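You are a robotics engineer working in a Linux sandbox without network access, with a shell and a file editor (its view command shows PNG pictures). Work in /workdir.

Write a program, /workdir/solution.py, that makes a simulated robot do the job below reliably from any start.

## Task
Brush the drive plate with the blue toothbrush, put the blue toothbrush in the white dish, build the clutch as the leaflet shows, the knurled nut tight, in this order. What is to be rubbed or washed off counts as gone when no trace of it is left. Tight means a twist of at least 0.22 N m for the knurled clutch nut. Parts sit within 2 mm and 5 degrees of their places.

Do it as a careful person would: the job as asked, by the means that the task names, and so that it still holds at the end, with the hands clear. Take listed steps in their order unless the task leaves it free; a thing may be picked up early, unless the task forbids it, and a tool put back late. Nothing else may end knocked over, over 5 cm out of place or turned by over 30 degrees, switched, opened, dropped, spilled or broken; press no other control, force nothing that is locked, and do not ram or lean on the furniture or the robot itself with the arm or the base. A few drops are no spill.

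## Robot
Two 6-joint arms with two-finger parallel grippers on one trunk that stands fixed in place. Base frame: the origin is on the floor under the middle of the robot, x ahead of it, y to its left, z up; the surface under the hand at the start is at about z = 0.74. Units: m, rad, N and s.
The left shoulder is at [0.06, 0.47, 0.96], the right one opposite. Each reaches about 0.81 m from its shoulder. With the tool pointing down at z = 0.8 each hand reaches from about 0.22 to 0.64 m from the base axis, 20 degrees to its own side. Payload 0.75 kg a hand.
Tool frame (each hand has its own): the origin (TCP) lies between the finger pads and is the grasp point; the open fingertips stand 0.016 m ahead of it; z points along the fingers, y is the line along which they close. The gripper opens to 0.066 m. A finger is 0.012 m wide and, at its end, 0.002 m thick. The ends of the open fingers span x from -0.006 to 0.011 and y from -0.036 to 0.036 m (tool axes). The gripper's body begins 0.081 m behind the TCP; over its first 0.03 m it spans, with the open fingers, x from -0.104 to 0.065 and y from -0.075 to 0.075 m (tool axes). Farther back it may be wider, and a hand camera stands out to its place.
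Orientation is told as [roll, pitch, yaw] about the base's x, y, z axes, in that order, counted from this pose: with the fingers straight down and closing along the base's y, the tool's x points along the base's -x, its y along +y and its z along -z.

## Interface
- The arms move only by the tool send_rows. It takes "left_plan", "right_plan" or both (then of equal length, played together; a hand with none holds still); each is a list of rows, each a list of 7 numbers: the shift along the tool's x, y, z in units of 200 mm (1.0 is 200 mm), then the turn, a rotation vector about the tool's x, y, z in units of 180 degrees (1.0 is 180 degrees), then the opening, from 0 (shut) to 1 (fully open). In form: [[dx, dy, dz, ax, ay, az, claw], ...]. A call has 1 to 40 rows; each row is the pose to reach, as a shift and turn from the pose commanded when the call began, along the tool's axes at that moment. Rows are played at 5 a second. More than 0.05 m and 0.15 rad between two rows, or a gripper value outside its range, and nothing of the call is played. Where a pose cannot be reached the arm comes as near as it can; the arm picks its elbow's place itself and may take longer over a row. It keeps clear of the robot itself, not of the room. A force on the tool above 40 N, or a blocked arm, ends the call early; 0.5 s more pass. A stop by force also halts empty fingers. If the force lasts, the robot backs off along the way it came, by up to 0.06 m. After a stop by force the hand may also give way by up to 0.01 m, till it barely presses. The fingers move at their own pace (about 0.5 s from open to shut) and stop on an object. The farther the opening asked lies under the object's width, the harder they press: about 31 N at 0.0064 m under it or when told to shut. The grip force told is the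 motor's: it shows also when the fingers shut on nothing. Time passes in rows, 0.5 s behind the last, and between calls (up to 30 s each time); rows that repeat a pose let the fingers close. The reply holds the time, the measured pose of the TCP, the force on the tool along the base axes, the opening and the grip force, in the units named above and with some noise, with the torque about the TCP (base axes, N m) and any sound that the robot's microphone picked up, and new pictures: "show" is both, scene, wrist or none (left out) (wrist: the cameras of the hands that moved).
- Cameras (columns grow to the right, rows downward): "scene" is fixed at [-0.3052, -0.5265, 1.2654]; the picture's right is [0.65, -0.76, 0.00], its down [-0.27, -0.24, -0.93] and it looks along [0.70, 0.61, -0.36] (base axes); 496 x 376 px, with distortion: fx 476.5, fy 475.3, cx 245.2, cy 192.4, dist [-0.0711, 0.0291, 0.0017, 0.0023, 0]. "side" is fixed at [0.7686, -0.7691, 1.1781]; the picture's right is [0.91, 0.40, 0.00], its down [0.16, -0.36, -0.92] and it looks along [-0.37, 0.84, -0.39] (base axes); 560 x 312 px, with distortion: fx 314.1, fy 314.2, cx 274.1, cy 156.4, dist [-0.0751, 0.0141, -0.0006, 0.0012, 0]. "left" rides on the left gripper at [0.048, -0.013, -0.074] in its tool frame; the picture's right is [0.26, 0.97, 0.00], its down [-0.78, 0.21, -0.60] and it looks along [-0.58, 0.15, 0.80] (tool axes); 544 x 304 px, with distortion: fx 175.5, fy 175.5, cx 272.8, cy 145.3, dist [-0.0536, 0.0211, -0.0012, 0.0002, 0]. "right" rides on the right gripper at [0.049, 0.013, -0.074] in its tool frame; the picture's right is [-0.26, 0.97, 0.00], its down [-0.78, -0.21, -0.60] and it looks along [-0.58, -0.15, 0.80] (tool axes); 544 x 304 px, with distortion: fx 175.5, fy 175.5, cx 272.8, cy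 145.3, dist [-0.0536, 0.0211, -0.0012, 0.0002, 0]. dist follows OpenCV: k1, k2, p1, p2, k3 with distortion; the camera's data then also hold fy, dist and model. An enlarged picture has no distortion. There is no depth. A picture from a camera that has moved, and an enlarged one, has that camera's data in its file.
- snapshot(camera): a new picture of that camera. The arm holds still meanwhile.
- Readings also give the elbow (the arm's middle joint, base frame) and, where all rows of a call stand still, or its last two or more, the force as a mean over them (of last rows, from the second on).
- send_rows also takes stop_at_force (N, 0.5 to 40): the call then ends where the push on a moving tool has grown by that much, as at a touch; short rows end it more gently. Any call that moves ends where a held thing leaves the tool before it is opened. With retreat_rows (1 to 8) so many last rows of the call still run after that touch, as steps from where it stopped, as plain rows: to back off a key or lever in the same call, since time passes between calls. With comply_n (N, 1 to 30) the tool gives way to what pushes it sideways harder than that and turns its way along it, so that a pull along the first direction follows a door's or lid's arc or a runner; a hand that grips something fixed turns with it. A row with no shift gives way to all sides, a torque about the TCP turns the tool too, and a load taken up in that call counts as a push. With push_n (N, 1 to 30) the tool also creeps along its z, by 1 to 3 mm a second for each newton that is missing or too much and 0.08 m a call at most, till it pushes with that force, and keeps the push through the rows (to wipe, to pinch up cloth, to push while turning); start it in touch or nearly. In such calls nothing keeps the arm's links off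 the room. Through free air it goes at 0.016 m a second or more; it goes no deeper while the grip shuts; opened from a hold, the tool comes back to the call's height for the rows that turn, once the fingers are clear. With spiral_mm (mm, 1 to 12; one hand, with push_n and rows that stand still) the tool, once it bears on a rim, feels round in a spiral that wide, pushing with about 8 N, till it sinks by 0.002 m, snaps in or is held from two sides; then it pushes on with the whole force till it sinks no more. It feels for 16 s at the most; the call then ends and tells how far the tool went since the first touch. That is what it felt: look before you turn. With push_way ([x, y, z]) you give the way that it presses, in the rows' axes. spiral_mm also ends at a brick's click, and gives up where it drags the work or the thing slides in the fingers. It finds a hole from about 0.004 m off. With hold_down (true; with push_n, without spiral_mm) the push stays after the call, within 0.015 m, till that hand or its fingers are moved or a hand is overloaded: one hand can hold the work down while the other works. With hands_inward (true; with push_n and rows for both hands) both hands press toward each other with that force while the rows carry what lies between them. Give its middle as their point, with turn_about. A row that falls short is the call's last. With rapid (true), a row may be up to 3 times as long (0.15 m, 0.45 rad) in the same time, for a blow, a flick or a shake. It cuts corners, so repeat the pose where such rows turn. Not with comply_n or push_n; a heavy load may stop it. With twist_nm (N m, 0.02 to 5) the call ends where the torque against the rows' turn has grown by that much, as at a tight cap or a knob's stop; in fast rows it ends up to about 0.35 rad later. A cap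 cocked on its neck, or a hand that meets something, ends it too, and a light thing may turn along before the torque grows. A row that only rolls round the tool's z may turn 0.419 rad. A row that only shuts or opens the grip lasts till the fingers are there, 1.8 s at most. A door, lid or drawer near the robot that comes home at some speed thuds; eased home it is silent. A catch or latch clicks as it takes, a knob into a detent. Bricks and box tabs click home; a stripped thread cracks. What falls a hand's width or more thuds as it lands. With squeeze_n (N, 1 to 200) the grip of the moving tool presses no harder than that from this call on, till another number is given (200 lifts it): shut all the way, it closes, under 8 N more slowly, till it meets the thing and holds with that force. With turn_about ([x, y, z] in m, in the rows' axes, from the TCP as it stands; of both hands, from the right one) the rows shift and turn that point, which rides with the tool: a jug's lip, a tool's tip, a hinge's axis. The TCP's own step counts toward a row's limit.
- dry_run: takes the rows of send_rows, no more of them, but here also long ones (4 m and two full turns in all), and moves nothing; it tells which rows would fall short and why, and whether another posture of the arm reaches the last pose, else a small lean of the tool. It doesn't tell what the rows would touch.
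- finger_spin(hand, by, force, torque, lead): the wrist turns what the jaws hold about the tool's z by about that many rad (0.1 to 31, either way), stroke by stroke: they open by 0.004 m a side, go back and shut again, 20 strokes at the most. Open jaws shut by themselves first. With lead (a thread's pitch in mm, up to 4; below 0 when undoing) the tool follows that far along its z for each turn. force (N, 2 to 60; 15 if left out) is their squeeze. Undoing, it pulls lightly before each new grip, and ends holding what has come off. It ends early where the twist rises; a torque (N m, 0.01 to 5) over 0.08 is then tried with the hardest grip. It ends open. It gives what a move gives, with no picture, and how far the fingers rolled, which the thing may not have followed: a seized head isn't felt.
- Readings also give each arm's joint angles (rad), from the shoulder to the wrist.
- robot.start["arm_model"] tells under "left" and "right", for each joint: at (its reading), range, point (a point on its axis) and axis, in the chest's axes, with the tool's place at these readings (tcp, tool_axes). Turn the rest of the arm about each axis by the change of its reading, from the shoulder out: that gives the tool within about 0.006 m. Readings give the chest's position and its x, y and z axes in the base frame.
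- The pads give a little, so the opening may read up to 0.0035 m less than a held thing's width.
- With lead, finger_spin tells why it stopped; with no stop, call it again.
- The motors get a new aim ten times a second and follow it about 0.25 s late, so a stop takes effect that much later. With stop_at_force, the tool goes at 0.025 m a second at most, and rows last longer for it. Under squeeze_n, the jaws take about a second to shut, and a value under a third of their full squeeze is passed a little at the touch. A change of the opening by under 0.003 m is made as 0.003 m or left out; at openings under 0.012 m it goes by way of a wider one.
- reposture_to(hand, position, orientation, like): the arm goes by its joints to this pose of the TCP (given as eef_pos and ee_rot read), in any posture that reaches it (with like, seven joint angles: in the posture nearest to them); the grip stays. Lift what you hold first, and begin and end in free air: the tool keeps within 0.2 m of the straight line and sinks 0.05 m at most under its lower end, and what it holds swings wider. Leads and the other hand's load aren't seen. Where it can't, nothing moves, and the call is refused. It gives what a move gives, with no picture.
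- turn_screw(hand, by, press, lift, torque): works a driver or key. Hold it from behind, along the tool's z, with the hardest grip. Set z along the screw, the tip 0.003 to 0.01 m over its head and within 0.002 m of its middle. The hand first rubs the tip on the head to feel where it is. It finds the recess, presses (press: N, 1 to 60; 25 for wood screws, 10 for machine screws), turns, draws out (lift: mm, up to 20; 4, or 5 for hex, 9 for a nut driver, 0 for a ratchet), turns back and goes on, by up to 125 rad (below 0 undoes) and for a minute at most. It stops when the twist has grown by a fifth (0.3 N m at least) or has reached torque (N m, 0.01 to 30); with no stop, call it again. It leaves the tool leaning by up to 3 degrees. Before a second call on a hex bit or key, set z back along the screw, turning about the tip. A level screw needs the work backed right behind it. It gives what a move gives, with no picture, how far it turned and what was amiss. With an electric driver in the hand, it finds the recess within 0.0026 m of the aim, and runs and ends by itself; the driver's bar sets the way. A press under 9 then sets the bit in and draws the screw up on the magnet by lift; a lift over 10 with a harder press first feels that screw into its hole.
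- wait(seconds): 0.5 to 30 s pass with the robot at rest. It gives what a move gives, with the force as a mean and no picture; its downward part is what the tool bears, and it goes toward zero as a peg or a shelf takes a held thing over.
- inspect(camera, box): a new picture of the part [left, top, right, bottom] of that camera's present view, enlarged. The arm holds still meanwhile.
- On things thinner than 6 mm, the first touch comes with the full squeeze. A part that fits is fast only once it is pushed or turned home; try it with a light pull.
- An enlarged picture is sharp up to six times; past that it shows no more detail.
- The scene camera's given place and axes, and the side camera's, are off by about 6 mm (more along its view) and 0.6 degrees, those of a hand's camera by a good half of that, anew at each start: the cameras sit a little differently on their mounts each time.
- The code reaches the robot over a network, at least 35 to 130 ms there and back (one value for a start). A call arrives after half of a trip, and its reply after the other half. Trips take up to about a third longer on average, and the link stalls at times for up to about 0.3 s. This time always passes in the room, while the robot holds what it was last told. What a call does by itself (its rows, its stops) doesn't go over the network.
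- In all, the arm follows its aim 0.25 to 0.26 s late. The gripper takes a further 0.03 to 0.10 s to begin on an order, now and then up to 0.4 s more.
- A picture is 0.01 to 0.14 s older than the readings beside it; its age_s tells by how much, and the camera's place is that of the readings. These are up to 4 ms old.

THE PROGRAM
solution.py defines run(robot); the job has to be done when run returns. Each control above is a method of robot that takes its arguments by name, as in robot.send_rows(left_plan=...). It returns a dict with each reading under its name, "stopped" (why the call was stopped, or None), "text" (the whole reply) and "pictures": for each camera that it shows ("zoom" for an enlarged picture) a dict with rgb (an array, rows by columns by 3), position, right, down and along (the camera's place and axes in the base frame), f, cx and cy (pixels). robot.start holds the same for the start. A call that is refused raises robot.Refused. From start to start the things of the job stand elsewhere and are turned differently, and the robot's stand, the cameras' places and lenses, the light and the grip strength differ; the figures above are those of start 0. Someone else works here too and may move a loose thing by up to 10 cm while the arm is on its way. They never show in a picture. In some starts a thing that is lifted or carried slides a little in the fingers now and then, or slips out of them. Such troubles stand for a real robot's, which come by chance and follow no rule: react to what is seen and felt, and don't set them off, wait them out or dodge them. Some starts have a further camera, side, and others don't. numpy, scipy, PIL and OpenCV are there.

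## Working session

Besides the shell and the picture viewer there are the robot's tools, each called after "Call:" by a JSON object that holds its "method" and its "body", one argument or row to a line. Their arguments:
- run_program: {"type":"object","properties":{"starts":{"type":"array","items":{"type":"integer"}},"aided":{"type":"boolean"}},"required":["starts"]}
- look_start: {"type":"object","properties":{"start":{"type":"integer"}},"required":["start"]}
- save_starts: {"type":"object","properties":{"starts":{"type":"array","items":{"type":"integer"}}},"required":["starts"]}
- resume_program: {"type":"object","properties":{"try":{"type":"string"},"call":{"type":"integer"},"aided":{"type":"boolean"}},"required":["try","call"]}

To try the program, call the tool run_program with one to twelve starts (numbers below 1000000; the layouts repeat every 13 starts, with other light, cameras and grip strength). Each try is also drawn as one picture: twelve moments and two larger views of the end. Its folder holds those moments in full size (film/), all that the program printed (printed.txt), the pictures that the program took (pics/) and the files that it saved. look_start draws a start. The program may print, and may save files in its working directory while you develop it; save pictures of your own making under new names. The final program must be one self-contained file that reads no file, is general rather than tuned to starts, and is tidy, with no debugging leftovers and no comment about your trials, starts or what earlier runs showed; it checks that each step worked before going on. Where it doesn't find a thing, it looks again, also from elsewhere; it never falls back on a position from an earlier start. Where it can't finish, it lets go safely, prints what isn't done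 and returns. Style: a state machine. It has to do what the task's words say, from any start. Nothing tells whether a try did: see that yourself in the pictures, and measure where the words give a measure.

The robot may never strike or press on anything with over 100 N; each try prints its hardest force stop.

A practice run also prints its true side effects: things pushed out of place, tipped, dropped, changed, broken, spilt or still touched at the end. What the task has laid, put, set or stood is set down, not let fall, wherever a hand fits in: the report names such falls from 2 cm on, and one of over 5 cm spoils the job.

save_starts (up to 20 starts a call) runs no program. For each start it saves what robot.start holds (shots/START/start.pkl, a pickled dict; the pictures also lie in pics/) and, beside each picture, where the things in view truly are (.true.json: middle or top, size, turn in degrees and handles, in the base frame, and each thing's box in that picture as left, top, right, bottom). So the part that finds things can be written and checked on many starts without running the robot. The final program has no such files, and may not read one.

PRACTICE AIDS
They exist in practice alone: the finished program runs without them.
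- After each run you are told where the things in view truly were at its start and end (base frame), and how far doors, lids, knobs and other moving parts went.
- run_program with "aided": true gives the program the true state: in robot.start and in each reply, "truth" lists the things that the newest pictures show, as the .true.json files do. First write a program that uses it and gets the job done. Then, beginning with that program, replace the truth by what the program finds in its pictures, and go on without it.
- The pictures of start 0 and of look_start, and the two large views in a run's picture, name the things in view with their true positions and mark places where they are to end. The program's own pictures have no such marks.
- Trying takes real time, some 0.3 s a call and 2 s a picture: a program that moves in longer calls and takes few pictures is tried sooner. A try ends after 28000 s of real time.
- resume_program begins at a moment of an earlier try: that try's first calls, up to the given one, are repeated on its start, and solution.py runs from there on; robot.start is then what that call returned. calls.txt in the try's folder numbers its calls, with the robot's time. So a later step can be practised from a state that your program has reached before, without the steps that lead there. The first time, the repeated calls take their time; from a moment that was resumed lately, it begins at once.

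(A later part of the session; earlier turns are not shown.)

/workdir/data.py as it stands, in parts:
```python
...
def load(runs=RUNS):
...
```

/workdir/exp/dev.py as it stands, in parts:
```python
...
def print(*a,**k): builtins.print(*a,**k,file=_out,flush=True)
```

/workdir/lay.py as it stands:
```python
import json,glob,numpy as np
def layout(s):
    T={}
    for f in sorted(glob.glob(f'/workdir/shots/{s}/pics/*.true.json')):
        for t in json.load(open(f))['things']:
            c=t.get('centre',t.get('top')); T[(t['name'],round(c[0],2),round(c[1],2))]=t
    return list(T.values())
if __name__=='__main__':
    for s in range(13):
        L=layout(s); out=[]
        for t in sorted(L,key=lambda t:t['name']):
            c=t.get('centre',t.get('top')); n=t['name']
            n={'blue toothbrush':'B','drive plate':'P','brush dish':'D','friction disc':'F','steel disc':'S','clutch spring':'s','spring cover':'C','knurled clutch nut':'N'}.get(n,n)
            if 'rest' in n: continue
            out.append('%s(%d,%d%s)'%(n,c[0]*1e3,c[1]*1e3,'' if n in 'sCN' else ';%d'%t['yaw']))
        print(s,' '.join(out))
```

```bash
cd /workdir; cat src/e_view.py src/f_hand.py src/g_arm.py
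```

```text
# ----------------------------------------------------------------------------- pictures

class View:
    """An enlarged (pinhole) picture. Poses of things are given in its camera's frame."""

    def __init__(self, picture):
        self.rgb = picture["rgb"]
        self.f, self.centre = picture["f"], np.array([picture["cx"], picture["cy"]])
        axes = np.column_stack([picture["right"], picture["down"], picture["along"]])
        self.told = pose(picture["position"], Rotation.from_matrix(axes).as_matrix())
        self.size = np.array(self.rgb.shape[1::-1])
        self.smooth = cv2.GaussianBlur(np.sqrt(self.rgb.astype(np.float32) + 4) * 8, (0, 0), 0.7)
        self.free = np.ones(self.rgb.shape[:2], np.uint8)
        self._slopes = {}

    def pixels(self, points):
        return self.centre + self.f * points[..., :2] / np.maximum(points[..., 2:], 1e-4)

    def rays(self, pixels):
        pixels = np.asarray(pixels, float)
        return np.concatenate([(pixels - self.centre) / self.f, np.ones_like(pixels[..., :1])], -1)

    def open_at(self, pixels, border=3):
        inside = np.all((pixels > border) & (pixels < self.size - 1 - border), -1)
        index = np.clip(np.round(pixels), 0, self.size - 1).astype(int)
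        return inside & (self.free[index[..., 1], index[..., 0]] > 0)

    def sample(self, pixels, image=None):
        pixels = pixels.astype(np.float32)
        return cv2.remap(self.smooth if image is None else image, pixels[..., 0], pixels[..., 1],
                         cv2.INTER_LINEAR, borderMode=cv2.BORDER_REPLICATE)

    def outline(self, shape, T, others=()):
        """The visible edge points of a shape: points, pixels, normals, weights, plain sides."""
        points, tangents, weight, plain = shape.edges(inv(T)[:3, 3])
        points, tangents = move(T, points), tangents @ T[:3, :3].T
        pixels = self.pixels(points)
        along = self.pixels(points + 1e-4 * tangents) - pixels
        seen = np.linalg.norm(along, axis=1) * points[:, 2] / (self.f * 1e-4)
        weight = weight * self.open_at(pixels) * np.minimum(1, 1.5 * seen) * (points[:, 2] > 0.02)
        for other, place in others:
            back = inv(place)
            weight = weight * ~other.hides(move(back, points), back[:3, 3], 0.4 * MM)
        return points, pixels, unit(along)[:, ::-1] * [-1, 1], weight, plain

    def edges_across(self, pixels, normals, plain, reach):
        """Offsets along the normals at which the picture has an edge, and their strengths."""
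        offsets = np.arange(-reach - 6.5, reach + 6.6, 0.5)
        tangents = normals[:, ::-1] * [1, -1]
        line = pixels[:, None] + offsets[:, None] * normals[:, None]
        profile = sum(self.sample(line + side * tangents[:, None]) for side in (-2, -1, 0, 1, 2)) / 5
        slope = np.linalg.norm(profile[:, 3:] - profile[:, :-3], axis=2) / 1.5
        before, here, after = slope[:, 10:-12], slope[:, 11:-11], slope[:, 12:-10]
        peak = (here > before) & (here >= after)
        fine = 0.25 * (before - after) / np.minimum(before - 2 * here + after, -1e-6)
        mean = cv2.blur(slope, (7, 1))
        beside = np.where(plain[:, None] > 0, mean[:, 19:-3], mean[:, 3:-19]) * np.abs(plain[:, None])
        return (offsets[12:-13] + 0.25 + np.clip(fine, -0.3, 0.3),
                peak * here ** 2 / (here ** 2 + EDGE_SLOPE ** 2 + (5 * beside) ** 2))

    def slopes(self, blur):
        """For each of eight directions, how strongly an edge runs across it near each pixel."""
        if blur not in self._slopes:
            image = cv2.GaussianBlur(self.smooth, (0, 0), 0.7)
            gx, gy = (cv2.Sobel(image, cv2.CV_32F, *d) / 8 for d in ((1, 0), (0, 1)))
            total = np.sum(gx * gx + gy * gy, 2)
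            maps = []
            for angle in np.arange(8) * np.pi / 8:
                across = np.sum((gx * np.cos(angle) + gy * np.sin(angle)) ** 2, 2)
                strength = (2 * across - total).clip(0) / (total + EDGE_SLOPE ** 2)
                strength = np.where(self.free > 0, strength, 0.15).astype(np.float32)
                maps.append(cv2.GaussianBlur(strength, (0, 0), blur)
                            - 0.6 * cv2.GaussianBlur(strength, (0, 0), 4 * blur + 4))
            self._slopes[blur] = np.array(maps)
        return self._slopes[blur]

    def match(self, shape, T, reach, others=(), blur=1.0):
        """The best score of the shape's outline within reach pixels, and the pose there."""
        _, pixels, normals, weight, _ = self.outline(shape, T, others)
        use = weight > 0
        if use.sum() < 6:
            return -1.0, T
        reach = int(reach)
        maps = np.pad(self.slopes(blur), ((0, 0), (reach, reach), (reach, reach)))
        bins = np.round(np.arctan2(normals[:, 1], normals[:, 0]) * 8 / np.pi).astype(int) % 8
        score = np.zeros((2 * reach + 1, 2 * reach + 1), np.float32)
        for (u, v), k, w in zip(np.round(pixels[use]).astype(int), bins[use], weight[use]):
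            score += w * maps[k, v:v + 2 * reach + 1, u:u + 2 * reach + 1]
        v, u = np.unravel_index(np.argmax(score), score.shape)
        middle = np.average(pixels[use], 0, weight[use])
        old, new = unit(self.rays(middle)), unit(self.rays(middle + [u - reach, v - reach]))
        return float(score[v, u] / weight.sum()), pose(axes=rot(np.cross(old, new))) @ T


EDGE_SLOPE = 3.0


class Fit:
    """A fitted pose, with the share of the outline found and the information it carries."""

    def __init__(self, T, share, count, information):
        self.T, self.share, self.count, self.information = T, share, count, information


def refine(shape, T, sights, spread, reach=6.0, anchor=None):
    """Fit the pose T of a shape to its edges in one or more pictures.

    sights: (view, pose of T's frame in that camera, [(hiding shape, pose in T's frame)]).
    spread: how far the pose may lie from the anchor, along and about the shape's own axes.
    """
    anchor = T if anchor is None else anchor
    prior = np.diag(1 / np.square(spread)) if np.ndim(spread) == 1 else np.linalg.inv(spread)
    widths = [w for w in (reach / 2, reach / 3) if w > 1.6] + [1.6, 1.0, 0.7]
    share = count = 0.0
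    information = np.zeros((6, 6))
    for width in widths:
        found = []
        for view, frame, others in sights:
            placed = frame @ T
            points, pixels, normals, weight, plain = view.outline(
                shape, placed, [(s, frame @ P) for s, P in others])
            use = weight > 0
            if not use.any():
                continue
            points, normals = points[use], normals[use]
            push = np.c_[normals, -np.sum(normals * points[:, :2], 1) / points[:, 2]]
            push = (push * view.f / points[:, 2:]) @ placed[:3, :3]
            jacobian = np.c_[push, np.cross(move(inv(placed), points), push)]
            found.append((jacobian, weight[use],
                          *view.edges_across(pixels[use], normals, plain[use], np.ceil(2.5 * width))))
        if not found:
            return Fit(T, 0.0, 0.0, information)
        jacobian, weight, offsets, strength = (np.concatenate(part) for part in zip(*found))
        step, away = np.zeros(6), step_of(inv(anchor) @ T)
        for _ in range(6):
            miss = offsets - (jacobian @ step)[:, None]
            belief = strength * np.exp(-0.5 * (miss / width) ** 2)
            total = belief.sum(1)
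            trust = weight * total / (total + 0.15) / (2 * width) ** 2
            target = np.sum(belief * offsets, 1) / (total + 1e-9)
            information = jacobian.T @ (jacobian * trust[:, None])
            step = np.linalg.solve(information + prior, jacobian.T @ (trust * target) - prior @ away)
        T = T @ nudge(step)
        near = np.max(strength * (np.abs(miss) < 1.0), 1) > 0.3
        count = float(weight @ near)
        share = count / weight.sum()
    return Fit(T, share, count, information)


# ----------------------------------------------------------------------------- the hand

OPENING = 66 * MM
TIP = np.array([3.2, 0.0, 16.0]) * MM       # middle of the fingertips' ends, in the tool frame


def finger_corners(width, side):
    """Corners of a finger's front part: four at the tip, then four farther back."""
    corners = np.array([[-1.8, -0.1, 16], [8.2, -0.1, 16], [8.2, 1.57, 16], [-1.8, 1.57, 16],
                        [-14.8, 3.5, -21.5], [15.7, 3.5, -21.5], [15.7, 18.7, -21.5],
                        [-14.8, 18.7, -21.5]]) * MM
    return (corners + [0, width / 2, 0]) * [1, side, 1]


def finger_shape(width, mount):
    """The outline of both fingers as their camera sees it."""
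    shape = Shape(2 * np.pi)
    for side in (1, -1):
        corners = finger_corners(width, side)
        seen = move(inv(mount), corners)
        hull = cv2.convexHull((seen[:, :2] / seen[:, 2:]).astype(np.float32), returnPoints=False)
        for a, b in zip(hull.ravel(), np.roll(hull.ravel(), -1)):
            if min(a, b) < 4:
                shape.line(corners[a] / MM, corners[b] / MM, 8 if max(a, b) < 4 else 24, plain=0)
    return shape


def mask_fingers(view, width, mount, margin=1.0 * MM):
    """Strike the fingers out of a picture from their camera."""
    for side in (1, -1):
        corners = finger_corners(width, side)
        back = corners[4:] + 0.9 * (corners[4:] - corners[:4]) + [0, side * 8 * MM, 0]
        seen = move(inv(mount), np.r_[corners, back])
        hull = cv2.convexHull(np.round(view.pixels(seen).clip(-2e4, 2e4)).astype(np.int32))
        cv2.fillConvexPoly(view.free, hull, 0)
    size = 2 * int(margin * view.f / 0.1 + 1.5) + 1
    view.free = cv2.erode(view.free, cv2.getStructuringElement(cv2.MORPH_ELLIPSE, (size, size)))


# ----------------------------------------------------------------------------- the arms

class Arm:
    """One arm: its readings, the errors found in them, and its moves.

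    Poses are true ones. `errors` holds the joints' offsets (6), the base's shift and
    tilt (5) and the camera's place on its mount (6).
    """

    ERROR_SPREAD = np.r_[np.array([1.2, 1, 1, 4, 1.5, 4]) * DEG, np.array([3, 3, 4]) * MM,
                         np.full(2, 0.3 * DEG), np.full(3, 3 * MM), np.full(3, 0.4 * DEG)]
    PLAY = np.array([0.09, 0.72, 0.36, 0.08, 0.15, 0.1]) * DEG    # lag of each joint by friction
    SAG = np.array([0, -0.5, 0.05, 0, -0.18, 0]) * DEG            # and by the arm's weight
    STRETCH = 0.594

    def __init__(self, robot, name):
        self.robot, self.name = robot, name
        start = robot.start
        self.chain = Chain(start["arm_model"][name], np.array(start["chest position"]).round(2))
        self.lens = start["pictures"][name]
        self.read(start)
        self.told_mount = inv(self.told) @ View(self.lens).told
        self.errors = np.zeros(len(self.ERROR_SPREAD))
        self.claw = min(1.0, self.width / OPENING + 0.01)
        self.lag = np.c_[self.SAG, self.PLAY]           # per joint: steady part, part by direction
        self.lag_doubt = np.array([np.diag([0.5 * DEG, 0.25 * p]) ** 2 for p in self.PLAY])
        self.side = np.zeros(6)                         # which way each joint last went
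        self.aim, self.goal = self.told, self.q

    def read(self, reply):
        axes = Rotation.from_euler("xyz", reply[self.name + "_ee_rot"]).as_matrix() @ FINGERS_DOWN
        self.told = pose(reply[self.name + "_eef_pos"], axes)
        self.q = self.chain.inverse(self.told)
        self.width = reply[self.name + "_width"]
        self.force = np.array(reply[self.name + "_wrist_force"])
        self.torque = np.array(reply[self.name + "_torque"])
        self.reply = reply

    # -- the calibrated model

    @property
    def base(self):
        foot = self.chain.shoulder
        return pose(foot) @ nudge(np.r_[self.errors[6:11], 0]) @ pose(-foot)

    @property
    def mount(self):
        return self.told_mount @ nudge(self.errors[11:])

    def tool_at(self, q):
        return self.base @ self.chain.forward(q + self.errors[:6])[0]

    @property
    def tool(self):
        return self.tool_at(self.q)

    def joints_for(self, T):
        return self.chain.inverse(inv(self.base) @ T) - self.errors[:6]

    def camera_at(self, q):
        """The camera's pose, and its twist about the origin per joint angle and per error."""
        T, points, axes = self.chain.forward(q + self.errors[:6])
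        camera = self.base @ T @ self.mount
        by_joint = np.c_[np.cross(points, axes), axes].T
        by_base = carry(pose(self.chain.shoulder))[:, :5]
        return camera, by_joint, np.c_[by_joint, by_base, carry(camera)]

    def reaches(self, T, stretch=STRETCH):
        told = inv(self.base) @ T
        if not 0.17 < self.chain.stretch(told) < stretch:
            return False
        q = self.chain.inverse(told) - self.errors[:6]
        return bool(np.all((q > self.chain.limits[:, 0] + 0.05) & (q < self.chain.limits[:, 1] - 0.05))
                    and q[4] > 0.25 and abs(q[3]) < 1.3)

    # -- moves

    def send(self, route, claws=None, learn=False, **options):
        """Play joint angles as rows, each led by the lag that its joints will have."""
        claws = np.broadcast_to(self.claw if claws is None else claws, len(route))
        rows, begin = [], self.goal
        for index, (q, claw) in enumerate(zip(route, claws)):
            self.side = np.clip(self.side + (q - self.goal) / (0.06 * DEG), -1, 1)
            self.goal, self.claw = q, float(np.clip(claw, 0, 1))
            aim = self.chain.forward(q + self.lag[:, 0] + self.lag[:, 1] * self.side)[0]
            step = step_of(inv(self.aim) @ aim)
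            rows.append([*(step[:3] / 0.2).tolist(), *(step[3:] / np.pi).tolist(), self.claw])
            if len(rows) == 40 or length(step[3:]) > 2.6 or index == len(route) - 1:
                self.read(self.robot.send_rows(**{self.name + "_plan": rows}, **options))
                self.aim, rows = aim, []
                if self.reply["stopped"]:
                    self.resume()
                    return False
        if learn:
            self.learn(length(self.goal - begin))
        return True

    def resume(self):
        """Take up from the readings after the robot has moved the arm by itself."""
        self.side, self.goal = np.zeros(6), self.q
        self.aim = self.chain.forward(self.q + self.lag[:, 0])[0]
        self.lag_doubt[:, 0, 0] += self.PLAY ** 2

    def learn(self, travel):
        """Correct the joints' lags by how far they came to rest from their goal."""
        for j, miss in enumerate(self.goal - self.q):
            doubt, h = self.lag_doubt[j], np.array([1.0, self.side[j]])
            doubt[0, 0] += (0.1 * DEG) ** 2 * (0.5 + 10 * travel)
            gain = doubt @ h / (h @ doubt @ h + (0.13 * DEG) ** 2)
            self.lag[j] += gain * np.clip(miss, -2 * DEG, 2 * DEG)
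            doubt -= np.outer(gain, h @ doubt)
        self.lag[:, 1] = np.clip(self.lag[:, 1], 0.3 * self.PLAY, 2 * self.PLAY)

    def line(self, T, step=20 * MM, start=None):
        """Joint angles along a straight line of the tool."""
        start = self.tool_at(self.goal) if start is None else start
        shift, turn = T[:3, 3] - start[:3, 3], rotvec(T @ inv(start))
        count = int(np.ceil(max(length(shift) / step, length(turn) / (4 * step), 1)))
        return [self.joints_for(pose(start[:3, 3] + shift * t, rot(turn * t) @ start[:3, :3]))
                for t in np.arange(1, count + 1) / count]

    def sweep(self, q, start=None):
        """Joint angles along a straight line of the joints."""
        start = self.goal if start is None else start
        count = int(np.ceil(max(np.abs(q - start) @ [0.75, 0.75, 0.5, 0.2, 0.2, 0] / 0.035,
                                np.abs(q - start).sum() / 0.12, 1)))
        return list(start + np.outer(np.arange(1, count + 1) / count, q - start))

    def slide(self, T, step=20 * MM, hold=1, **options):
        route = self.line(T, step)
        return self.send(route + route[-1:] * hold, **options)

    def correction(self, T, point):
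        """The turns of the shoulder and of the wrist's joints that bring a point of the hand to its
        place in the pose T, how far the wrist's part shifts it, and its rise per shoulder angle."""
        told, points, axes = self.chain.forward(self.q + self.errors[:6])
        jacobian = np.c_[np.cross(axes, move(told, point) - points), axes[:, 2] * 30 * MM].T
        miss = np.r_[move(T, point) - move(self.tool, point), rotvec(T @ inv(self.tool))[2] * 30 * MM]
        change = np.zeros(6)
        change[[1, 3, 4, 5]] = np.linalg.solve(jacobian[:, [1, 3, 4, 5]], miss)
        return change, length(jacobian[:, 3:] @ change[3:]), jacobian[2, 1]

    def hover(self, T, point, above, within=0.3 * MM, tries=7):
        """Stop this far above a pose, so that the shoulder alone can sink the rest of the way.
        The big joints stick, so the wrist takes up what they miss by."""
        for attempt in range(tries):
            change, miss, rise = self.correction(T, point)
            height = -change[1] * rise
            print('   hover', np.array([miss, height]) * 1e3, change / DEG)
            if miss > 4 * MM or height < 0.3 * above or height > above + 12 * MM:
                route = self.line(shifted(T, UP * (above + 12 * MM))) if height < above + 8 * MM else []
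                route += self.line(shifted(T, UP * (above + 4 * MM)), 8 * MM,
                                   self.tool_at(route[-1]) if route else None)
                moved = self.send(route + route[-1:], learn=True)
            elif miss < within * (1 + 0.15 * attempt) and height < above + 1.5 * MM:
                return True
            else:
                change[1] = -max(0.0, height - above - 0.5 * MM) / rise
                moved = self.send([self.goal + change] * 2)
            if not moved:
                return False
        return miss < 1.5 * MM

    def sink(self, T, point, beyond=0.0, rows=2):
        """Go down by the shoulder alone to the height of a pose, or to aim beyond it."""
        change, _, rise = self.correction(T, point)
        change = np.eye(6)[1] * (change[1] - beyond / rise)
        route = [self.goal + change * t for t in np.arange(1, rows + 1) / rows]
        return self.send(route + route[-1:])

    def ease(self):
        """Take the strain off the shoulder, which would else creep on or keep pressing."""
        self.side[1] = 0.0
        self.goal = self.goal.copy()
        self.goal[1] = self.q[1]

    def raised(self, T, height):
        """The joint angles nearest to this pose with the fingertips at this height or above."""
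        lift = max(0.0, height - move(T, TIP)[2])
        inward = unit(np.r_[(self.chain.shoulder - T[:3, 3])[:2], 0])
        for pull in np.arange(0, 0.2, 0.005):
            high = shifted(T, UP * lift + inward * pull)
            if self.chain.stretch(high) < self.STRETCH + 5 * MM:
                break
        return high

    def travel(self, T, height):
        """Go up, across with the fingertips at this height, and down to a pose."""
        here = self.tool_at(self.goal)
        start, end = self.raised(here, height), self.raised(T, height)
        route = self.line(start)
        route += self.sweep(self.joints_for(end), route[-1])
        route += self.line(T, start=end)
        return self.send(route + route[-1:], learn=True)

    def grip(self, width, rows=4, **options):
        return self.send([self.goal] * rows, width / OPENING, **options)

    # -- pictures

    def look(self, points=None, margin=0.1, zoom=6.0):
        """A picture from the hand's camera, enlarged round points given in the camera's frame."""
        size = np.array(self.lens["rgb"].shape[1::-1], float)
        low, span = np.zeros(2), size
        if points is not None:
            xy = points[:, :2] / np.maximum(points[:, 2:], 0.02)
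            square = np.minimum(np.sum(xy ** 2, 1, keepdims=True), 3)
            xy *= 1 + self.lens["dist"][0] * square + self.lens["dist"][1] * square ** 2
            pixels = np.clip(xy * self.lens["f"] + [self.lens["cx"], self.lens["cy"]], 0, size)
            span = size * np.clip(np.max(np.ptp(pixels, axis=0) / size) * (1 + margin), 1 / zoom, 1)
            low = np.clip((pixels.min(0) + pixels.max(0) - span) / 2, 0, size - span)
        box = [int(v) for v in np.round(np.r_[low, low + span])]
        view = View(self.robot.inspect(camera=self.name, box=box)["pictures"]["zoom"])
        view.arm, view.q = self, self.chain.inverse(view.told @ inv(self.told_mount))
        return view
```

```bash
cd /workdir; cat src/h_map.py exp/dev.py exp/rig.py exp/e4.py; cat mk.py lib.py mont.py; python3 lay.py | head -60
```

```text
# ----------------------------------------------------------------------------- self-calibration

class Spot:
    """Where a part lies flat and at rest: x, y and yaw are found, z is known."""

    def __init__(self, T):
        self.place, self.z = np.array([T[0, 3], T[1, 3], yaw_of(T)]), T[2, 3]

    @property
    def T(self):
        return flat(self.place[0], self.place[1], self.z, self.place[2])


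class Calibration:
    """Finds the arms' errors and the parts' places together, from all that was seen."""

    JOINT_NOISE = np.array([0.03, 0.03, 0.04, 0.1, 0.1, 0.1]) * DEG

    def __init__(self, arms):
        self.arms, self.spots, self.sightings = list(arms), [], []
        self.count = len(Arm.ERROR_SPREAD)
        self.weight = {arm: np.diag(Arm.ERROR_SPREAD ** -2) for arm in self.arms}
        self.mean = {arm: np.zeros(self.count) for arm in self.arms}
        self.solve()

    def columns(self, owner):
        if owner in self.arms:
            return self.arms.index(owner) * self.count + np.arange(self.count)
        return len(self.arms) * self.count + 3 * self.spots.index(owner) + np.arange(3)

    def add_mount(self, arm, fit):
        """Take in a fit of the fingers, which gives the tool's pose in the camera."""
        back = carry(inv(fit.T))
        information = back.T @ fit.information @ back
        information = loosened(information, np.diag(np.r_[np.full(3, 0.1 * MM), np.full(3, 0.1 * DEG)] ** 2))
        weight = self.weight[arm][11:, 11:]
        measured = step_of(inv(arm.told_mount) @ inv(fit.T))
        self.mean[arm][11:] = np.linalg.solve(weight + information,
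                                              weight @ self.mean[arm][11:] + information @ measured)
        weight += information
        self.solve()

    def noise(self, by_joint, camera, T):
        """The scatter of a part's pose, in its own frame, that no calibration takes away."""
        by_joint = carry(inv(T)) @ by_joint * self.JOINT_NOISE
        depth = np.r_[(inv(T) @ camera)[:3, 3] * 0.003, 0, 0, 0]
        return (by_joint @ by_joint.T + np.outer(depth, depth)
                + np.diag(np.r_[np.full(3, 0.15 * MM), np.full(3, 0.1 * DEG)] ** 2))

    def doubt(self, view, T, spot=None):
        """The covariance, in its own frame, of a part's pose as foretold for a picture."""
        camera, by_joint, by_error = view.arm.camera_at(view.q)
        jacobian, columns = -carry(inv(T)) @ by_error, self.columns(view.arm)
        if spot in self.spots:
            jacobian, columns = np.c_[jacobian, self.by_place(T)], np.r_[columns, self.columns(spot)]
        return (jacobian @ self.covariance[np.ix_(columns, columns)] @ jacobian.T
                + self.noise(by_joint, camera, T))

    @staticmethod
    def by_place(T):
        jacobian = np.zeros((6, 3))
        jacobian[:3, :2], jacobian[5, 2] = T[:2, :3].T, 1.0
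        return jacobian

    def add(self, view, spot, fit):
        if spot not in self.spots:
            self.spots.append(spot)
        camera, by_joint, _ = view.arm.camera_at(view.q)
        information = loosened(fit.information, self.noise(by_joint, camera, spot.T))
        self.sightings.append((view.arm, view.q, spot, fit.T, information))

    def solve(self, rounds=3):
        size = len(self.arms) * self.count + 3 * len(self.spots)
        for _ in range(rounds):
            normal, pull = np.eye(size) * 25.0, np.zeros(size)
            for arm in self.arms:
                own = self.columns(arm)
                normal[np.ix_(own, own)] += self.weight[arm]
                pull[own] += self.weight[arm] @ (self.mean[arm] - arm.errors)
            self.misses = []
            for arm, q, spot, seen, information in self.sightings:
                camera, _, by_error = arm.camera_at(q)
                T = spot.T
                miss = step_of(inv(camera @ seen) @ T)
                self.misses.append(miss)
                jacobian = np.c_[-carry(inv(T)) @ by_error, self.by_place(T)]
                weighted = jacobian.T @ information / np.sqrt(1 + miss @ information @ miss / 16)
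                own = np.r_[self.columns(arm), self.columns(spot)]
                normal[np.ix_(own, own)] += weighted @ jacobian
                pull[own] -= weighted @ miss
            self.covariance = np.linalg.inv(normal)
            step = self.covariance @ pull
            for arm in self.arms:
                arm.errors += step[self.columns(arm)]
            for spot in self.spots:
                spot.place += step[self.columns(spot)]
            if np.abs(step).max() < 3e-4:
                break


def loosened(information, noise):
    """The information that is left when noise with this covariance is added."""
    return information @ np.linalg.inv(np.eye(6) + noise @ information)


import pickle, time
JIGS={0:(.52,.22),1:(.62,.07),2:(.47,.17),3:(.57,.12),4:(.47,.17),5:(.52,.22),6:(.47,.12),7:(.52,.12),8:(.52,.12),9:(.52,.12),10:(.47,.12),11:(.52,.17),12:(.52,.22)}
PLATES={0:376,1:462,2:371,3:454,4:346,5:409,6:339,7:358,8:406,9:402,10:337,11:414,12:358}
np.set_printoptions(precision=2,suppress=True,linewidth=170)
def truth(reply,name): return [t for t in reply['truth'] if t['name']==name] if isinstance(reply['truth'],list) else [t for t in reply['truth']['things'] if t['name']==name]
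def true_pose(t): return flat(t['centre'][0],t['centre'][1],t['foot_top_z'][0],t['yaw']*DEG)
def layout_of(robot):
    p=truth(robot.start,'drive plate')[0]; k=[k for k in PLATES if abs(PLATES[k]-p['centre'][0]*1e3)<1.1]
    return k[0] if len(k)==1 else (7 if p['centre'][1]<0 else 12)
def leaning(yaw,tilt): return rot(UP*yaw)@rot([0,-tilt,0])@FINGERS_DOWN
def mm(T): return np.r_[T[:3,3]*1e3,rotvec(T)/DEG]
import builtins
_out=open('out.txt','w')
def print(*a,**k): builtins.print(*a,**k,file=_out,flush=True)

PAD=np.array([[-1.8,16],[8.2,16],[15.7,-21.5],[-14.8,-21.5]])*MM
def grasp(tilt,low,band,offset=0.):
    """tool pose in the part frame (yaw 0)"""
    R=leaning(0,tilt); P=np.c_[PAD[:,0],np.zeros(4),PAD[:,1]]@R.T; P[:,2]+=low-P[:,2].min(); xs=[]
    for a,b in zip(P,np.roll(P,-1,0)):
        if (a[2]-band)*(b[2]-band)<0: xs.append(a[0]+(b[0]-a[0])*(band-a[2])/(b[2]-a[2]))
    return pose((-np.mean(xs),offset,low-(np.c_[PAD[:,0],np.zeros(4),PAD[:,1]]@R.T)[:,2].min()),R)
class Part:
    def __init__(s,kind,T): s.kind=kind; s.T=T; s.spot=Spot(T)
class Rig:
    def __init__(s,robot):
        s.robot=robot; s.L,s.R=Arm(robot,'left'),Arm(robot,'right'); s.cal=Calibration([s.L,s.R]); s.lay=layout_of(robot); s.log=[]; s.n=0
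        s.jig=Part(JIG,flat(*JIGS[s.lay],TABLE)); s.truth=robot.start
    def parts(s,name,kind): return [Part(kind,true_pose(t)) for t in truth(s.truth,name)]
    def keep(s,tag,v,items=()):
        im=cv2.resize(v.rgb[:,:,::-1],None,fx=1,fy=1)
        for sh,T,col in items:
            _,px,_,w,_=v.outline(sh,T)
            for u in px[w>0][::2]: cv2.circle(im,tuple(np.round(u*16).astype(int)),10,col,-1,cv2.LINE_AA,4)
        s.n+=1; cv2.imwrite('d%03d_%s.png'%(s.n,tag.replace(' ','')),im)
        s.log.append(dict(tag=tag,hand=v.arm.name,rgb=v.rgb,f=v.f,c=v.centre,told=v.told,q=v.q,width=v.arm.width,M=v.arm.mount,cam=v.arm.tool_at(v.q)@v.arm.mount,Ts=[i[1] for i in items]))
    def save(s): pickle.dump(s.log,open('log.pkl','wb'))
    def tell(s,*names):
        c=np.array(JIGS[s.lay])
        r=s.robot.snapshot(camera='scene'); s.truth=r
        for n in names: print('  TRUTH',n,[(np.round((np.array(t['centre'])-[*c,TABLE])*1e3).tolist(),t['yaw'],t['tilt']) for t in truth(r,n) if length(np.array(t['centre'][:2])-s.jig.T[:2,3])<.07])
    def fingers(s,arm):
        for w in (.04,.066):
            arm.grip(w); sh=finger_shape(arm.width,arm.mount); T=inv(arm.mount)
            v=arm.look(move(T,sh.rows[:,:3]),.25); _,T1=v.match(sh,T,v.f*.08,blur=1.5)
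            f=refine(sh,pose(T1[:3,3],T[:3,:3]),[(v,np.eye(4),[])],[.004]*3+[.01]*3,10,anchor=T)
            if f.share>.6: s.cal.add_mount(arm,f)
            else: print('fingers?',f.share)
    def sight(s,arm,part,others=(),learn=True):
        kind,spot,cal=part.kind,part.spot,s.cal; new=spot not in cal.spots and not getattr(part,'seen',0)
        cam=arm.tool@arm.mount; pts=move(inv(cam)@part.T,np.r_[polar(min(kind.radius,.085),spokes(12),0),polar(kind.radius*.3,spokes(4),kind.height)])
        v=arm.look(pts,(3 if kind is SPRING else .9) if new else .25); mask_fingers(v,arm.width,arm.mount); cam=arm.tool_at(v.q)@arm.mount; T=inv(cam)@(spot.T if spot in cal.spots else part.T)
        P=cal.doubt(v,spot.T,spot)
        if spot not in cal.spots: P=P+np.diag(np.r_[.01,.01,0,0,0,.1]**2)*(1 if new else .02)
        sd=np.sqrt(np.diag(P)); reach=min(90,4+3*max(sd[:2])*v.f/T[2,3]); oth=[(sh,inv(cam)@W) for sh,W in others]
        sc,T1=max((v.match(kind.shape,pose(T[:3,3]*sc,T[:3,:3])@flat(0,0,0,y*DEG),reach,oth,blur=1.2) for sc in ((.94,.97,1,1.03,1.06) if sd[2]>.003 else (1,)) for y in((-6,-3,0,3,6) if sd[5]>.03 and kind.shape.period else (0,))),key=lambda t:t[0])
        big=kind.radius>.03
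        f=refine(kind.shape,T1,[(v,np.eye(4),oth)],P*9+np.diag(np.r_[.003,.003,.003,.02,.02,.02]**2) if big and learn else P,8 if new else 4,anchor=T)
        print(' sight',kind.name,'%.2f %.2f %d'%(sc,f.share,f.count),'innov',mm(inv(T)@f.T)); s.keep(kind.name,v,[(kind.shape,f.T,(0,255,255))])
        if f.share>.45:
            if big and learn:
                cal.add(v,spot,f); cal.solve(5); cam=arm.tool_at(v.q)@arm.mount; T=inv(cam)@spot.T
                f=refine(kind.shape,f.T,[(v,np.eye(4),oth)],cal.doubt(v,spot.T,spot),2,anchor=T)
            W=cam@f.T; part.T=flat(*W[:3,3],yaw_of(W)); part.seen=1
        return f
    def in_hand(s,arm,kind,G,spread=(1.5,1.5,1,2,2,2),others=(),yaws=(0,)):
        T=inv(arm.mount)@inv(G); v=arm.look(move(T,np.r_[polar(kind.radius,spokes(12),0),polar(kind.radius*.3,spokes(4),kind.height)]),.3 if kind.radius>.01 else 1.); mask_fingers(v,arm.width,arm.mount)
        cam=arm.tool_at(v.q)@arm.mount; oth=[(sh,inv(cam)@W) for sh,W in others]
        sc,T1=max((v.match(kind.shape,T@flat(0,0,0,y*DEG),2+.002*spread[0]*v.f/T[2,3],oth,blur=1.2) for y in yaws),key=lambda t:t[0])
        f=refine(kind.shape,T1,[(v,np.eye(4),oth)],np.r_[np.array(spread[:3])*MM,np.array(spread[3:])*DEG],6,anchor=T)
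        print(' in hand',kind.name,'%.2f %.2f %d'%(sc,f.share,f.count),'innov',mm(inv(T)@f.T),'width',arm.width); s.keep('held'+kind.name,v,[(kind.shape,f.T,(0,255,255))])
        s.last=v
        return inv(arm.mount@f.T)
    def view_pose(s,arm,point,dist,turn,lean):
        home=np.arctan2(*(point-arm.chain.shoulder)[1::-1])
        for lean in sorted(np.arange(-.3,1,.05),key=lambda l:abs(l-lean)):
            R=rot(polar(lean,home-np.pi/2))@leaning(home+turn,0); ray=unit(R@np.array([-.3,-arm.mount[1,3]*5,1.]))
            T=pose(point-ray*dist-R@arm.mount[:3,3],R)
            if arm.reaches(T): return T
        print('no view pose')
    def calibrate(s,arm,part,dist):
        for turn,lean,d in((0,0,1.1),(1.2,.3,1),(-1.2,.15,1),(0,.6,1),(-.3,.1,.9)):
            arm.travel(s.view_pose(arm,part.T[:3,3]+UP*part.kind.height*.3,dist*d,turn,lean),.88); s.sight(arm,part)
    def pick(s,arm,part,G,opening,squeeze=200,hover=.03):
        arm.claw=opening/OPENING
        arm.travel(s.view_pose(arm,part.T[:3,3],.16 if part.kind.radius>.03 else .13,0,0),.87); s.sight(arm,part)
        arm.travel(shifted(part.T@G,UP*hover),.8); s.sight(arm,part)
        top=part.kind.height-move(G,TIP)[2]+.005; T=part.T@G
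        arm.hover(shifted(T,UP*top),TIP,.002,1*MM); arm.slide(shifted(T,UP*.003),6*MM) if top>.008 else 0
        arm.hover(T,TIP,.002,.4*MM,3); arm.sink(T,TIP); print('  at grasp',(move(arm.tool,TIP)-move(T,TIP))*1e3,arm.force)
        arm.ease(); arm.grip(0,6,squeeze_n=squeeze); G=inv(part.T)@arm.tool; print('  closed',(move(arm.tool,TIP)-move(T,TIP))*1e3,arm.width,arm.reply[arm.name+'_gripper_force'])
        arm.slide(shifted(T,UP*.035),6*MM); print('  lifted',arm.width,arm.reply['stopped'])
        return s.in_hand(arm,part.kind,G,(2,2,.5,.5,.5,4),yaws=range(-12,13,3) if part.kind.shape.period else (0,))
    def home_yaw(s,arm,T): return np.arctan2(*(T[:3,3]-arm.chain.shoulder)[1::-1])


def run(robot):
    g=Rig(robot); L,R=g.L,g.R
    try: body(g,L,R)
    finally: g.save()
O=np.zeros(3)
def touch(g,arm,x,y,tilt=0):
    arm.grip(.02); G=grasp(tilt,0,.002); T=flat(x,y,TABLE,g.home_yaw(arm,flat(x,y,0)))@G
    arm.travel(shifted(T,UP*.015),.87); out=[]; arm.hover(T,TIP,.005,1e-3)
    for d in(.002,.002):
        arm.sink(T,TIP,d); out.append('%.1f(F %.1f)'%((move(arm.tool,TIP)-move(T,TIP))[2]*1e3,arm.force[2]))
    print('touch',tilt,'q4',arm.q[4],out); arm.slide(shifted(T,UP*.03))
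def aligned(g,arm,k,G,base,shape,others=()):
    """one picture: the held part and the thing it goes on"""
    G=g.in_hand(arm,k,G,(.5,.5,.3,.4,.4,1),[(shape,base.T)]+list(others)); v=g.last
    cam=arm.tool_at(v.q)@arm.mount; T=inv(cam)@base.T; P=g.cal.doubt(v,base.T,base.spot)+np.diag([.3*MM,.3*MM,0,0,0,.3*DEG])**2
    f=refine(shape,T,[(v,np.eye(4),[(k.shape,inv(arm.mount)@inv(G))]+[(a,inv(cam)@b) for a,b in others])],P,4)
    print('  target %.2f %d'%(f.share,f.count),mm(inv(T)@f.T)); g.keep('target',v,[(shape,f.T,(0,255,255)),(k.shape,inv(arm.mount)@inv(G),(255,0,255))])
    W=cam@f.T
    return G,flat(*W[:3,3],yaw_of(W))
def disc(g,arm,part,level,low,tilt=0,dip=3):
    k=part.kind; mid=(40.1 if k is FRICTION else 40.2)*MM; print('==',k.name,'tilt',tilt)
    yaw=g.home_yaw(arm,part.T)-yaw_of(part.T); first=np.pi/8 if k is FRICTION else np.pi/6
    yaw=yaw-wrap(yaw+np.pi/2-first,k.shape.period)
    G=flat(0,0,0,yaw)@grasp(tilt,low,max(low,0)/2+k.height/2,mid)
    G=g.pick(arm,part,G,.032); yaw=np.arctan2(-G[0,1],G[1,1])
    want=g.home_yaw(arm,g.jig.T)-yaw; a=want-wrap(want-KEY,k.shape.period)
    def goal(J,z):
        side=unit(np.r_[move(G,TIP)[:2],0]); p=side*.03
        return J@flat(0,0,z,a)@pose(p,rot(np.cross(side,UP)*dip*DEG))@pose(-p)@G
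    arm.travel(goal(g.jig.T,.07),.865); G,J=aligned(g,arm,k,G,g.jig,JIG.shape,g.stack); c=inv(G)[:3,3]; top=.0555+.06*dip*DEG
    arm.hover(goal(J,top),c,.003); G,J=aligned(g,arm,k,G,g.jig,JIG.shape,g.stack); c=inv(G)[:3,3]
    arm.hover(goal(J,top-.001),c,.0025,.2*MM)
    def say(t): print('  '+t,mm(inv(J@flat(0,0,0,a))@arm.tool@inv(G)),arm.force)
    say('hover'); arm.sink(goal(J,.054),c,.001,4); say('down'); g.tell(k.name)
    arm.ease(); arm.grip(arm.width+.006); say('open'); g.tell(k.name); arm.slide(goal(J,.085),4*MM); g.tell(k.name)
    part.T=flat(*g.jig.T[:2,3],TABLE+level,a); part.spot=Spot(part.T); arm.grip(.066); g.sight(arm,part,[(JIG.shape,g.jig.T)],False); g.stack=[(k.shape,part.T)]
def plate(g,arm,part):
    print('== plate'); k=PLATE
    want=g.home_yaw(arm,g.jig.T)-KEY; yaw=want-wrap(want-(g.home_yaw(arm,part.T)-yaw_of(part.T)))/2
    G=g.pick(arm,part,flat(0,0,0,yaw)@grasp(0,.018,.028),.045)
    def goal(J,z): return J@flat(0,0,z,KEY)@G
    J=g.jig.T; arm.travel(goal(J,.12),.88); G,J=aligned(g,arm,k,G,g.jig,JIG.shape,g.stack); c=inv(G)[:3,3]
    def say(t): print('  '+t,mm(inv(J@flat(0,0,0,KEY))@arm.tool@inv(G)),arm.force)
    arm.hover(goal(J,.103),c,.003,.6*MM); arm.slide(goal(J,.095),4*MM); say('stud'); arm.hover(goal(J,.089),c,.003); say('hover'); arm.sink(goal(J,.087),c); say('shaft')
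    for z in(.08,.07,.064,.058): arm.slide(goal(J,z),3*MM); say('down %g'%z)
    arm.sink(goal(J,.055),c,.002); say('seat'); g.tell(k.name); arm.ease(); arm.grip(.045); arm.slide(shifted(arm.tool,UP*.05),8*MM); g.tell(k.name)
    part.T=flat(*g.jig.T[:2,3],TABLE+.056,KEY); part.spot=Spot(part.T); arm.grip(.066); g.sight(arm,part,[(JIG.shape,g.jig.T)])
def spring(g,arm,part,P,i):
    print('== spring',i); k=SPRING
    yaw=(g.home_yaw(arm,part.T))-yaw_of(part.T); G=g.pick(arm,part,flat(0,0,0,yaw)@grasp(0,.011,.017),.028,15 if i%2 else 200)
    a=g.home_yaw(arm,P.T)-yaw
    def goal(J,z): return flat(*move(J,HOLES[i]+UP*z),a)@G
    arm.travel(goal(P.T,.02),.865); G,J=aligned(g,arm,k,G,P,PLATE.shape,[(JIG.shape,g.jig.T)]); c=inv(G)[:3,3]
    def say(t): print('  '+t,mm(inv(goal(J,0)@inv(G))@arm.tool@inv(G)),arm.force)
    arm.hover(goal(J,.006),c,.003); G,J=aligned(g,arm,k,G,P,PLATE.shape,[(JIG.shape,g.jig.T)]); c=inv(G)[:3,3]
    arm.hover(goal(J,.006),c,.002,.2*MM); say('hover'); arm.sink(goal(J,.004),c,0,3); say('enter')
    arm.slide(shifted(arm.tool_at(arm.goal),-UP*.006),2*MM); say('down'); g.tell(k.name)
    arm.ease(); arm.grip(.02); arm.slide(shifted(arm.tool,UP*.04),6*MM); g.tell(k.name)
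def cover(g,arm,part,P):
    print('== cover'); k=COVER; yaw=g.home_yaw(arm,part.T)-yaw_of(part.T); G=g.pick(arm,part,flat(0,0,0,yaw)@grasp(0,.0045,.009),.06); a=g.home_yaw(arm,P.T)-yaw
    def goal(J,z): return flat(*move(J,UP*z),a)@G
    J=g.jig.T; arm.travel(goal(J,.112),.875); G,J=aligned(g,arm,k,G,g.jig,JIG.shape,[(PLATE.shape,P.T)]); c=inv(G)[:3,3]
    def say(t): print('  '+t,mm(inv(goal(J,0)@inv(G))@arm.tool@inv(G)),arm.force)
    arm.hover(goal(J,.090),c,.003); say('hover'); arm.sink(goal(J,.088),c); say('enter')
    for z in(.082,.076): arm.slide(goal(J,z),3*MM); say('down')
    g.tell(k.name); arm.ease(); arm.grip(.055); arm.slide(shifted(arm.tool,UP*.04),6*MM); g.tell(k.name)
def nut(g,arm,part):
    print('== nut'); k=NUT; yaw=g.home_yaw(arm,part.T)-yaw_of(part.T); G=g.pick(arm,part,flat(0,0,0,yaw)@grasp(0,.003,.009),.052); a=g.home_yaw(arm,g.jig.T)-yaw
    def goal(J,z): return flat(*move(J,UP*z),a)@G
    J=g.jig.T; arm.travel(goal(J,.12),.875); G,J=aligned(g,arm,k,G,g.jig,JIG.shape); c=inv(G)[:3,3]
    def say(t): print('  '+t,mm(inv(goal(J,0)@inv(G))@arm.tool@inv(G)),arm.force,arm.torque)
    arm.hover(goal(J,.103),c,.003); say('hover'); arm.sink(goal(J,.101),c); say('enter'); arm.sink(goal(J,.099),c); say('down'); g.tell('knurled clutch nut')
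    for n in range(4):
        r=g.robot.finger_spin(hand='left',by=12,force=15,torque=.3,lead=1.25); print(r['text']); arm.read(r); arm.resume(); say('spun'); g.tell('knurled clutch nut','spring cover')
        if r['stopped']: break
    arm.claw=.8; arm.grip(.05); arm.slide(shifted(arm.tool,UP*.04),6*MM); print('after spin',(arm.goal-arm.q)/DEG)
def body(g,L,R):
    R.travel(pose((.33,-.42,.9),leaning(.3,0)),.95); g.stack=[]
    L.travel(pose((.38,.42,.9),leaning(0,0)),.9); g.fingers(L); g.calibrate(L,g.jig,.23)
    F=g.parts('friction disc',FRICTION); S=g.parts('steel disc',STEEL)[0]; P=g.parts('drive plate',PLATE)[0]; SP=g.parts('clutch spring',SPRING); C=g.parts('spring cover',COVER)[0]; N=g.parts('knurled clutch nut',NUT)[0]
    d=g.jig.T[:3,3]-[*JIGS[g.lay],TABLE]; print('gauge',d*1e3)
    for p in F+SP+[S,P,C,N]: p.T=shifted(p.T,d); p.spot=Spot(p.T)
    disc(g,L,F[0],.046,.0005)
    for t in(0,.45,-.3): touch(g,L,.56 if t>0 else .47,.66 if t>0 else .6,t) if g.lay==2 else 0
    disc(g,L,S,.05,-.0015,.45 if g.lay==2 else .3)
    disc(g,L,F[1],.052,.0005,dip=2)
    plate(g,L,P)
    for i,p in enumerate(SP[:7]):
        if length(p.T[:2,3]-L.chain.shoulder[:2])<.6: spring(g,L,p,P,i)
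    cover(g,L,C,P); nut(g,L,N)
    L.travel(g.view_pose(L,g.jig.T[:3,3]+UP*.07,.16,0,.3),.89); g.sight(L,g.jig,learn=False)
"""mk.py exp/x.py : solution.py = src modules + that file"""
import sys,glob
mods=sorted(glob.glob('/workdir/src/[a-z]_*.py'))
open('/workdir/solution.py','w').write(''.join(open(f).read() for f in mods+sys.argv[1:]))
import glob,os
for _f in sorted(glob.glob('/workdir/src/[a-z]_*.py')): exec(compile(open(_f).read(),_f,'exec'),globals())
import sys,cv2,numpy as np,os
def mont(files,out,cols=3,scale=1.0):
    ims=[]
    for f in files:
        im=cv2.imread(f)
        if scale!=1: im=cv2.resize(im,None,fx=scale,fy=scale,interpolation=cv2.INTER_CUBIC if scale>1 else cv2.INTER_AREA)
        cv2.putText(im,os.path.basename(f)[:-4],(3,14),0,0.5,(0,255,255),1)
        ims.append(im)
    h=max(i.shape[0] for i in ims); w=max(i.shape[1] for i in ims)
    ims=[np.pad(i,((0,h-i.shape[0]),(0,w-i.shape[1]),(0,0))) for i in ims]
    while len(ims)%cols: ims.append(ims[0]*0)
    cv2.imwrite(out,np.vstack([np.hstack(ims[i:i+cols]) for i in range(0,len(ims),cols)]))
if __name__=='__main__':
    mont(sys.argv[3:],'/workdir/v/a.png',int(sys.argv[1]),float(sys.argv[2]))
0 B(425,-91;-1) D(516,-233;-61) s(588,644) s(304,544) s(342,492) s(517,97) s(529,368) s(641,242) s(585,112) P(376,10;92) F(624,383;-93) F(500,594;-87) N(382,213) C(434,395) S(602,32;-97)
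1 B(496,-244;8) D(587,-354;-98) s(639,319) s(520,155) s(475,53) s(593,-34) s(451,93) s(409,363) s(529,0) P(462,-95;88) F(712,212;-92) F(658,427;-95) N(453,307) C(546,243) S(697,-146;-104)
2 B(462,-114;-8) D(495,-280;-87) s(316,533) s(382,440) s(549,113) s(286,372) s(434,360) s(380,307) s(359,647) P(371,3;-89) F(539,347;-101) F(556,535;-97) N(275,129) C(283,278) S(545,-8;-91)
3 B(435,-189;-3) D(545,-323;-106) s(546,233) s(427,371) s(546,371) s(494,241) P(454,-68;21) F(654,312;-79) F(682,483;-88) N(396,325) C(414,114) S(649,-62;-66) white dish(545,-323;-106)
4 B(382,-130;5) D(435,-240;-85) s(331,445) s(332,385) s(613,164) s(540,62) s(554,442) s(593,324) s(619,99) P(346,5;114) F(489,343;-109) F(534,527;-98) N(385,309) C(290,178) S(556,-21;-92)
5 B(417,-87;-8) D(537,-224;-115) s(381,570) s(600,334) s(372,252) s(411,519) s(504,331) s(290,295) P(409,53;54) F(576,418;-83) F(565,552;-89) N(648,228) C(433,418) S(601,53;-61)
6 B(465,-189;17) D(481,-346;-78) s(355,419) s(571,395) s(367,595) s(607,345) s(401,343) s(361,107) s(604,126) P(339,-5;-13) F(508,296;-107) F(528,487;-106) N(323,326) C(333,221) S(525,-71;-101)
7 B(438,-199;-2) D(439,-312;-78) s(662,230) s(533,373) s(373,439) s(435,417) s(684,355) s(352,500) s(403,455) P(358,-50;122) F(583,262;-92) F(551,500;-71) N(636,151) C(432,319) S(556,-103;-84)
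8 B(433,-212;7) D(492,-329;-84) s(279,95) s(321,332) s(327,399) s(653,209) s(318,135) s(419,440) s(409,356) P(406,-75;175) F(620,299;-79) F(537,466;-94) N(365,55) C(389,225) S(608,-97;-103)
9 B(438,-185;0) D(441,-329;-64) s(287,149) s(437,302) s(502,306) s(446,219) s(286,216) s(441,344) s(639,152) P(402,-64;71) F(579,283;-90) F(637,430;-89) N(366,304) C(369,177) S(587,-100;-97)
10 B(355,-188;-2) D(404,-291;-87) s(573,460) s(359,258) s(284,461) s(406,237) s(268,529) s(622,508) s(435,215) P(337,-42;-31) F(549,277;-75) F(456,501;-68) N(317,316) C(307,122) S(571,-51;-111)
11 B(413,-114;-2) D(495,-284;-112) s(463,261) s(323,357) s(484,411) s(564,420) s(492,331) s(487,530) s(475,295) P(414,16;-103) F(584,332;-92) F(594,521;-115) N(396,134) C(360,245) S(579,-46;-88)
12 B(398,-86;-1) D(539,-235;-116) s(396,456) s(376,626) s(422,535) s(375,559) s(355,503) s(485,507) s(489,346) P(358,19;87) F(573,418;-86) F(579,571;-80) N(622,220) C(368,292) S(546,20;-73)
```

View /workdir/start0/pics/000_scene.png

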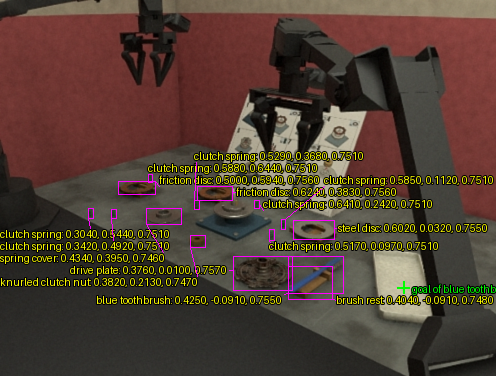

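```bash
cd /workdir; ls runs/004_start0 runs/004_start0/pics | head -60; ls runs/005_start8/pics runs/003_start10/pics runs/012_start0 | head -120; cat shots/0/pics/000_scene.true.json | python3 -c "
import json,sys
d=json.load(sys.stdin)
d=d if isinstance(d,list) else d.get('things',d)
for t in d:
    if t['name'] not in('clutch spring',): print(t)
"
```

```text
runs/004_start0:
calls.txt
film
film.png
log.pkl
pics
printed.txt
solution.py

runs/004_start0/pics:
000_left.json
000_left.png
000_right.json
000_right.png
000_scene.json
000_scene.png
000_side.json
000_side.png
004_scene.json
004_scene.png
005_zoom.json
005_zoom.png
006_zoom.json
006_zoom.png
007_zoom.json
007_zoom.png
008_zoom.json
008_zoom.png
009_zoom.json
009_zoom.png
010_side.json
010_side.png
011_zoom.json
011_zoom.png
012_zoom.json
012_zoom.png
013_zoom.json
013_zoom.png
014_zoom.json
014_zoom.png
015_zoom.json
015_zoom.png
runs/003_start10/pics:
000_left.json
000_left.png
000_right.json
000_right.png
000_scene.json
000_scene.png
000_side.json
000_side.png
003_right.json
003_right.png
004_zoom.json
004_zoom.png
005_zoom.json
005_zoom.png
006_zoom.json
006_zoom.png
007_zoom.json
007_zoom.png
008_zoom.json
008_zoom.png
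014_left.json
014_left.png
015_zoom.json
015_zoom.png
016_zoom.json
016_zoom.png
020_left.json
020_left.png
021_zoom.json
021_zoom.png
022_zoom.json
022_zoom.png

runs/005_start8/pics:
000_left.json
000_left.png
000_right.json
000_right.png
000_scene.json
000_scene.png
000_side.json
000_side.png
005_zoom.json
005_zoom.png
006_zoom.json
006_zoom.png
007_zoom.json
007_zoom.png
008_zoom.json
008_zoom.png
009_zoom.json
009_zoom.png
010_zoom.json
010_zoom.png
013_zoom.json
013_zoom.png
014_zoom.json
014_zoom.png
019_zoom.json
019_zoom.png
020_zoom.json
020_zoom.png
025_zoom.json
025_zoom.png
026_zoom.json
026_zoom.png

runs/012_start0:
calls.txt
film
film.png
log.pkl
out.txt
pics
printed.txt
solution.py
{'name': 'blue toothbrush', 'centre': [0.425, -0.091, 0.755], 'size': [0.19, 0.016, 0.015], 'yaw': -1.0, 'tilt': 177, 'foot_top_z': [0.744, 0.766], 'box': [288, 256, 343, 293]}
{'name': 'drive plate', 'centre': [0.376, 0.01, 0.757], 'size': [0.123, 0.123, 0.034], 'yaw': 92.0, 'tilt': 0, 'foot_top_z': [0.74, 0.774], 'box': [233, 256, 292, 290]}
{'name': 'brush dish', 'top': [0.516, -0.233, 0.744], 'size': [0.094, 0.234], 'yaw': -61.0}
{'name': 'friction disc', 'centre': [0.624, 0.383, 0.756], 'size': [0.109, 0.109, 0.004], 'yaw': -93.0, 'tilt': 0, 'foot_top_z': [0.754, 0.758], 'box': [197, 186, 232, 200]}
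{'name': 'steel disc', 'centre': [0.602, 0.032, 0.755], 'size': [0.1, 0.1, 0.002], 'yaw': -97.0, 'tilt': 0, 'foot_top_z': [0.754, 0.756], 'box': [293, 220, 334, 239]}
{'name': 'friction disc', 'centre': [0.5, 0.594, 0.756], 'size': [0.109, 0.109, 0.004], 'yaw': -87.0, 'tilt': 0, 'foot_top_z': [0.754, 0.758], 'box': [118, 181, 155, 194]}
{'name': 'spring cover', 'centre': [0.434, 0.395, 0.746], 'size': [0.094, 0.094, 0.013], 'yaw': 138.0, 'tilt': 0, 'foot_top_z': [0.74, 0.753], 'box': [146, 208, 181, 224]}
{'name': 'knurled clutch nut', 'centre': [0.382, 0.213, 0.747], 'size': [0.036, 0.036, 0.014], 'yaw': 6.0, 'tilt': 0, 'foot_top_z': [0.74, 0.754], 'box': [190, 235, 205, 247]}
{'name': 'brush rest', 'centre': [0.404, -0.091, 0.748], 'size': [0.097, 0.04, 0.016], 'yaw': 0.0, 'tilt': 0, 'foot_top_z': [0.74, 0.756], 'box': [288, 266, 332, 299]}
```

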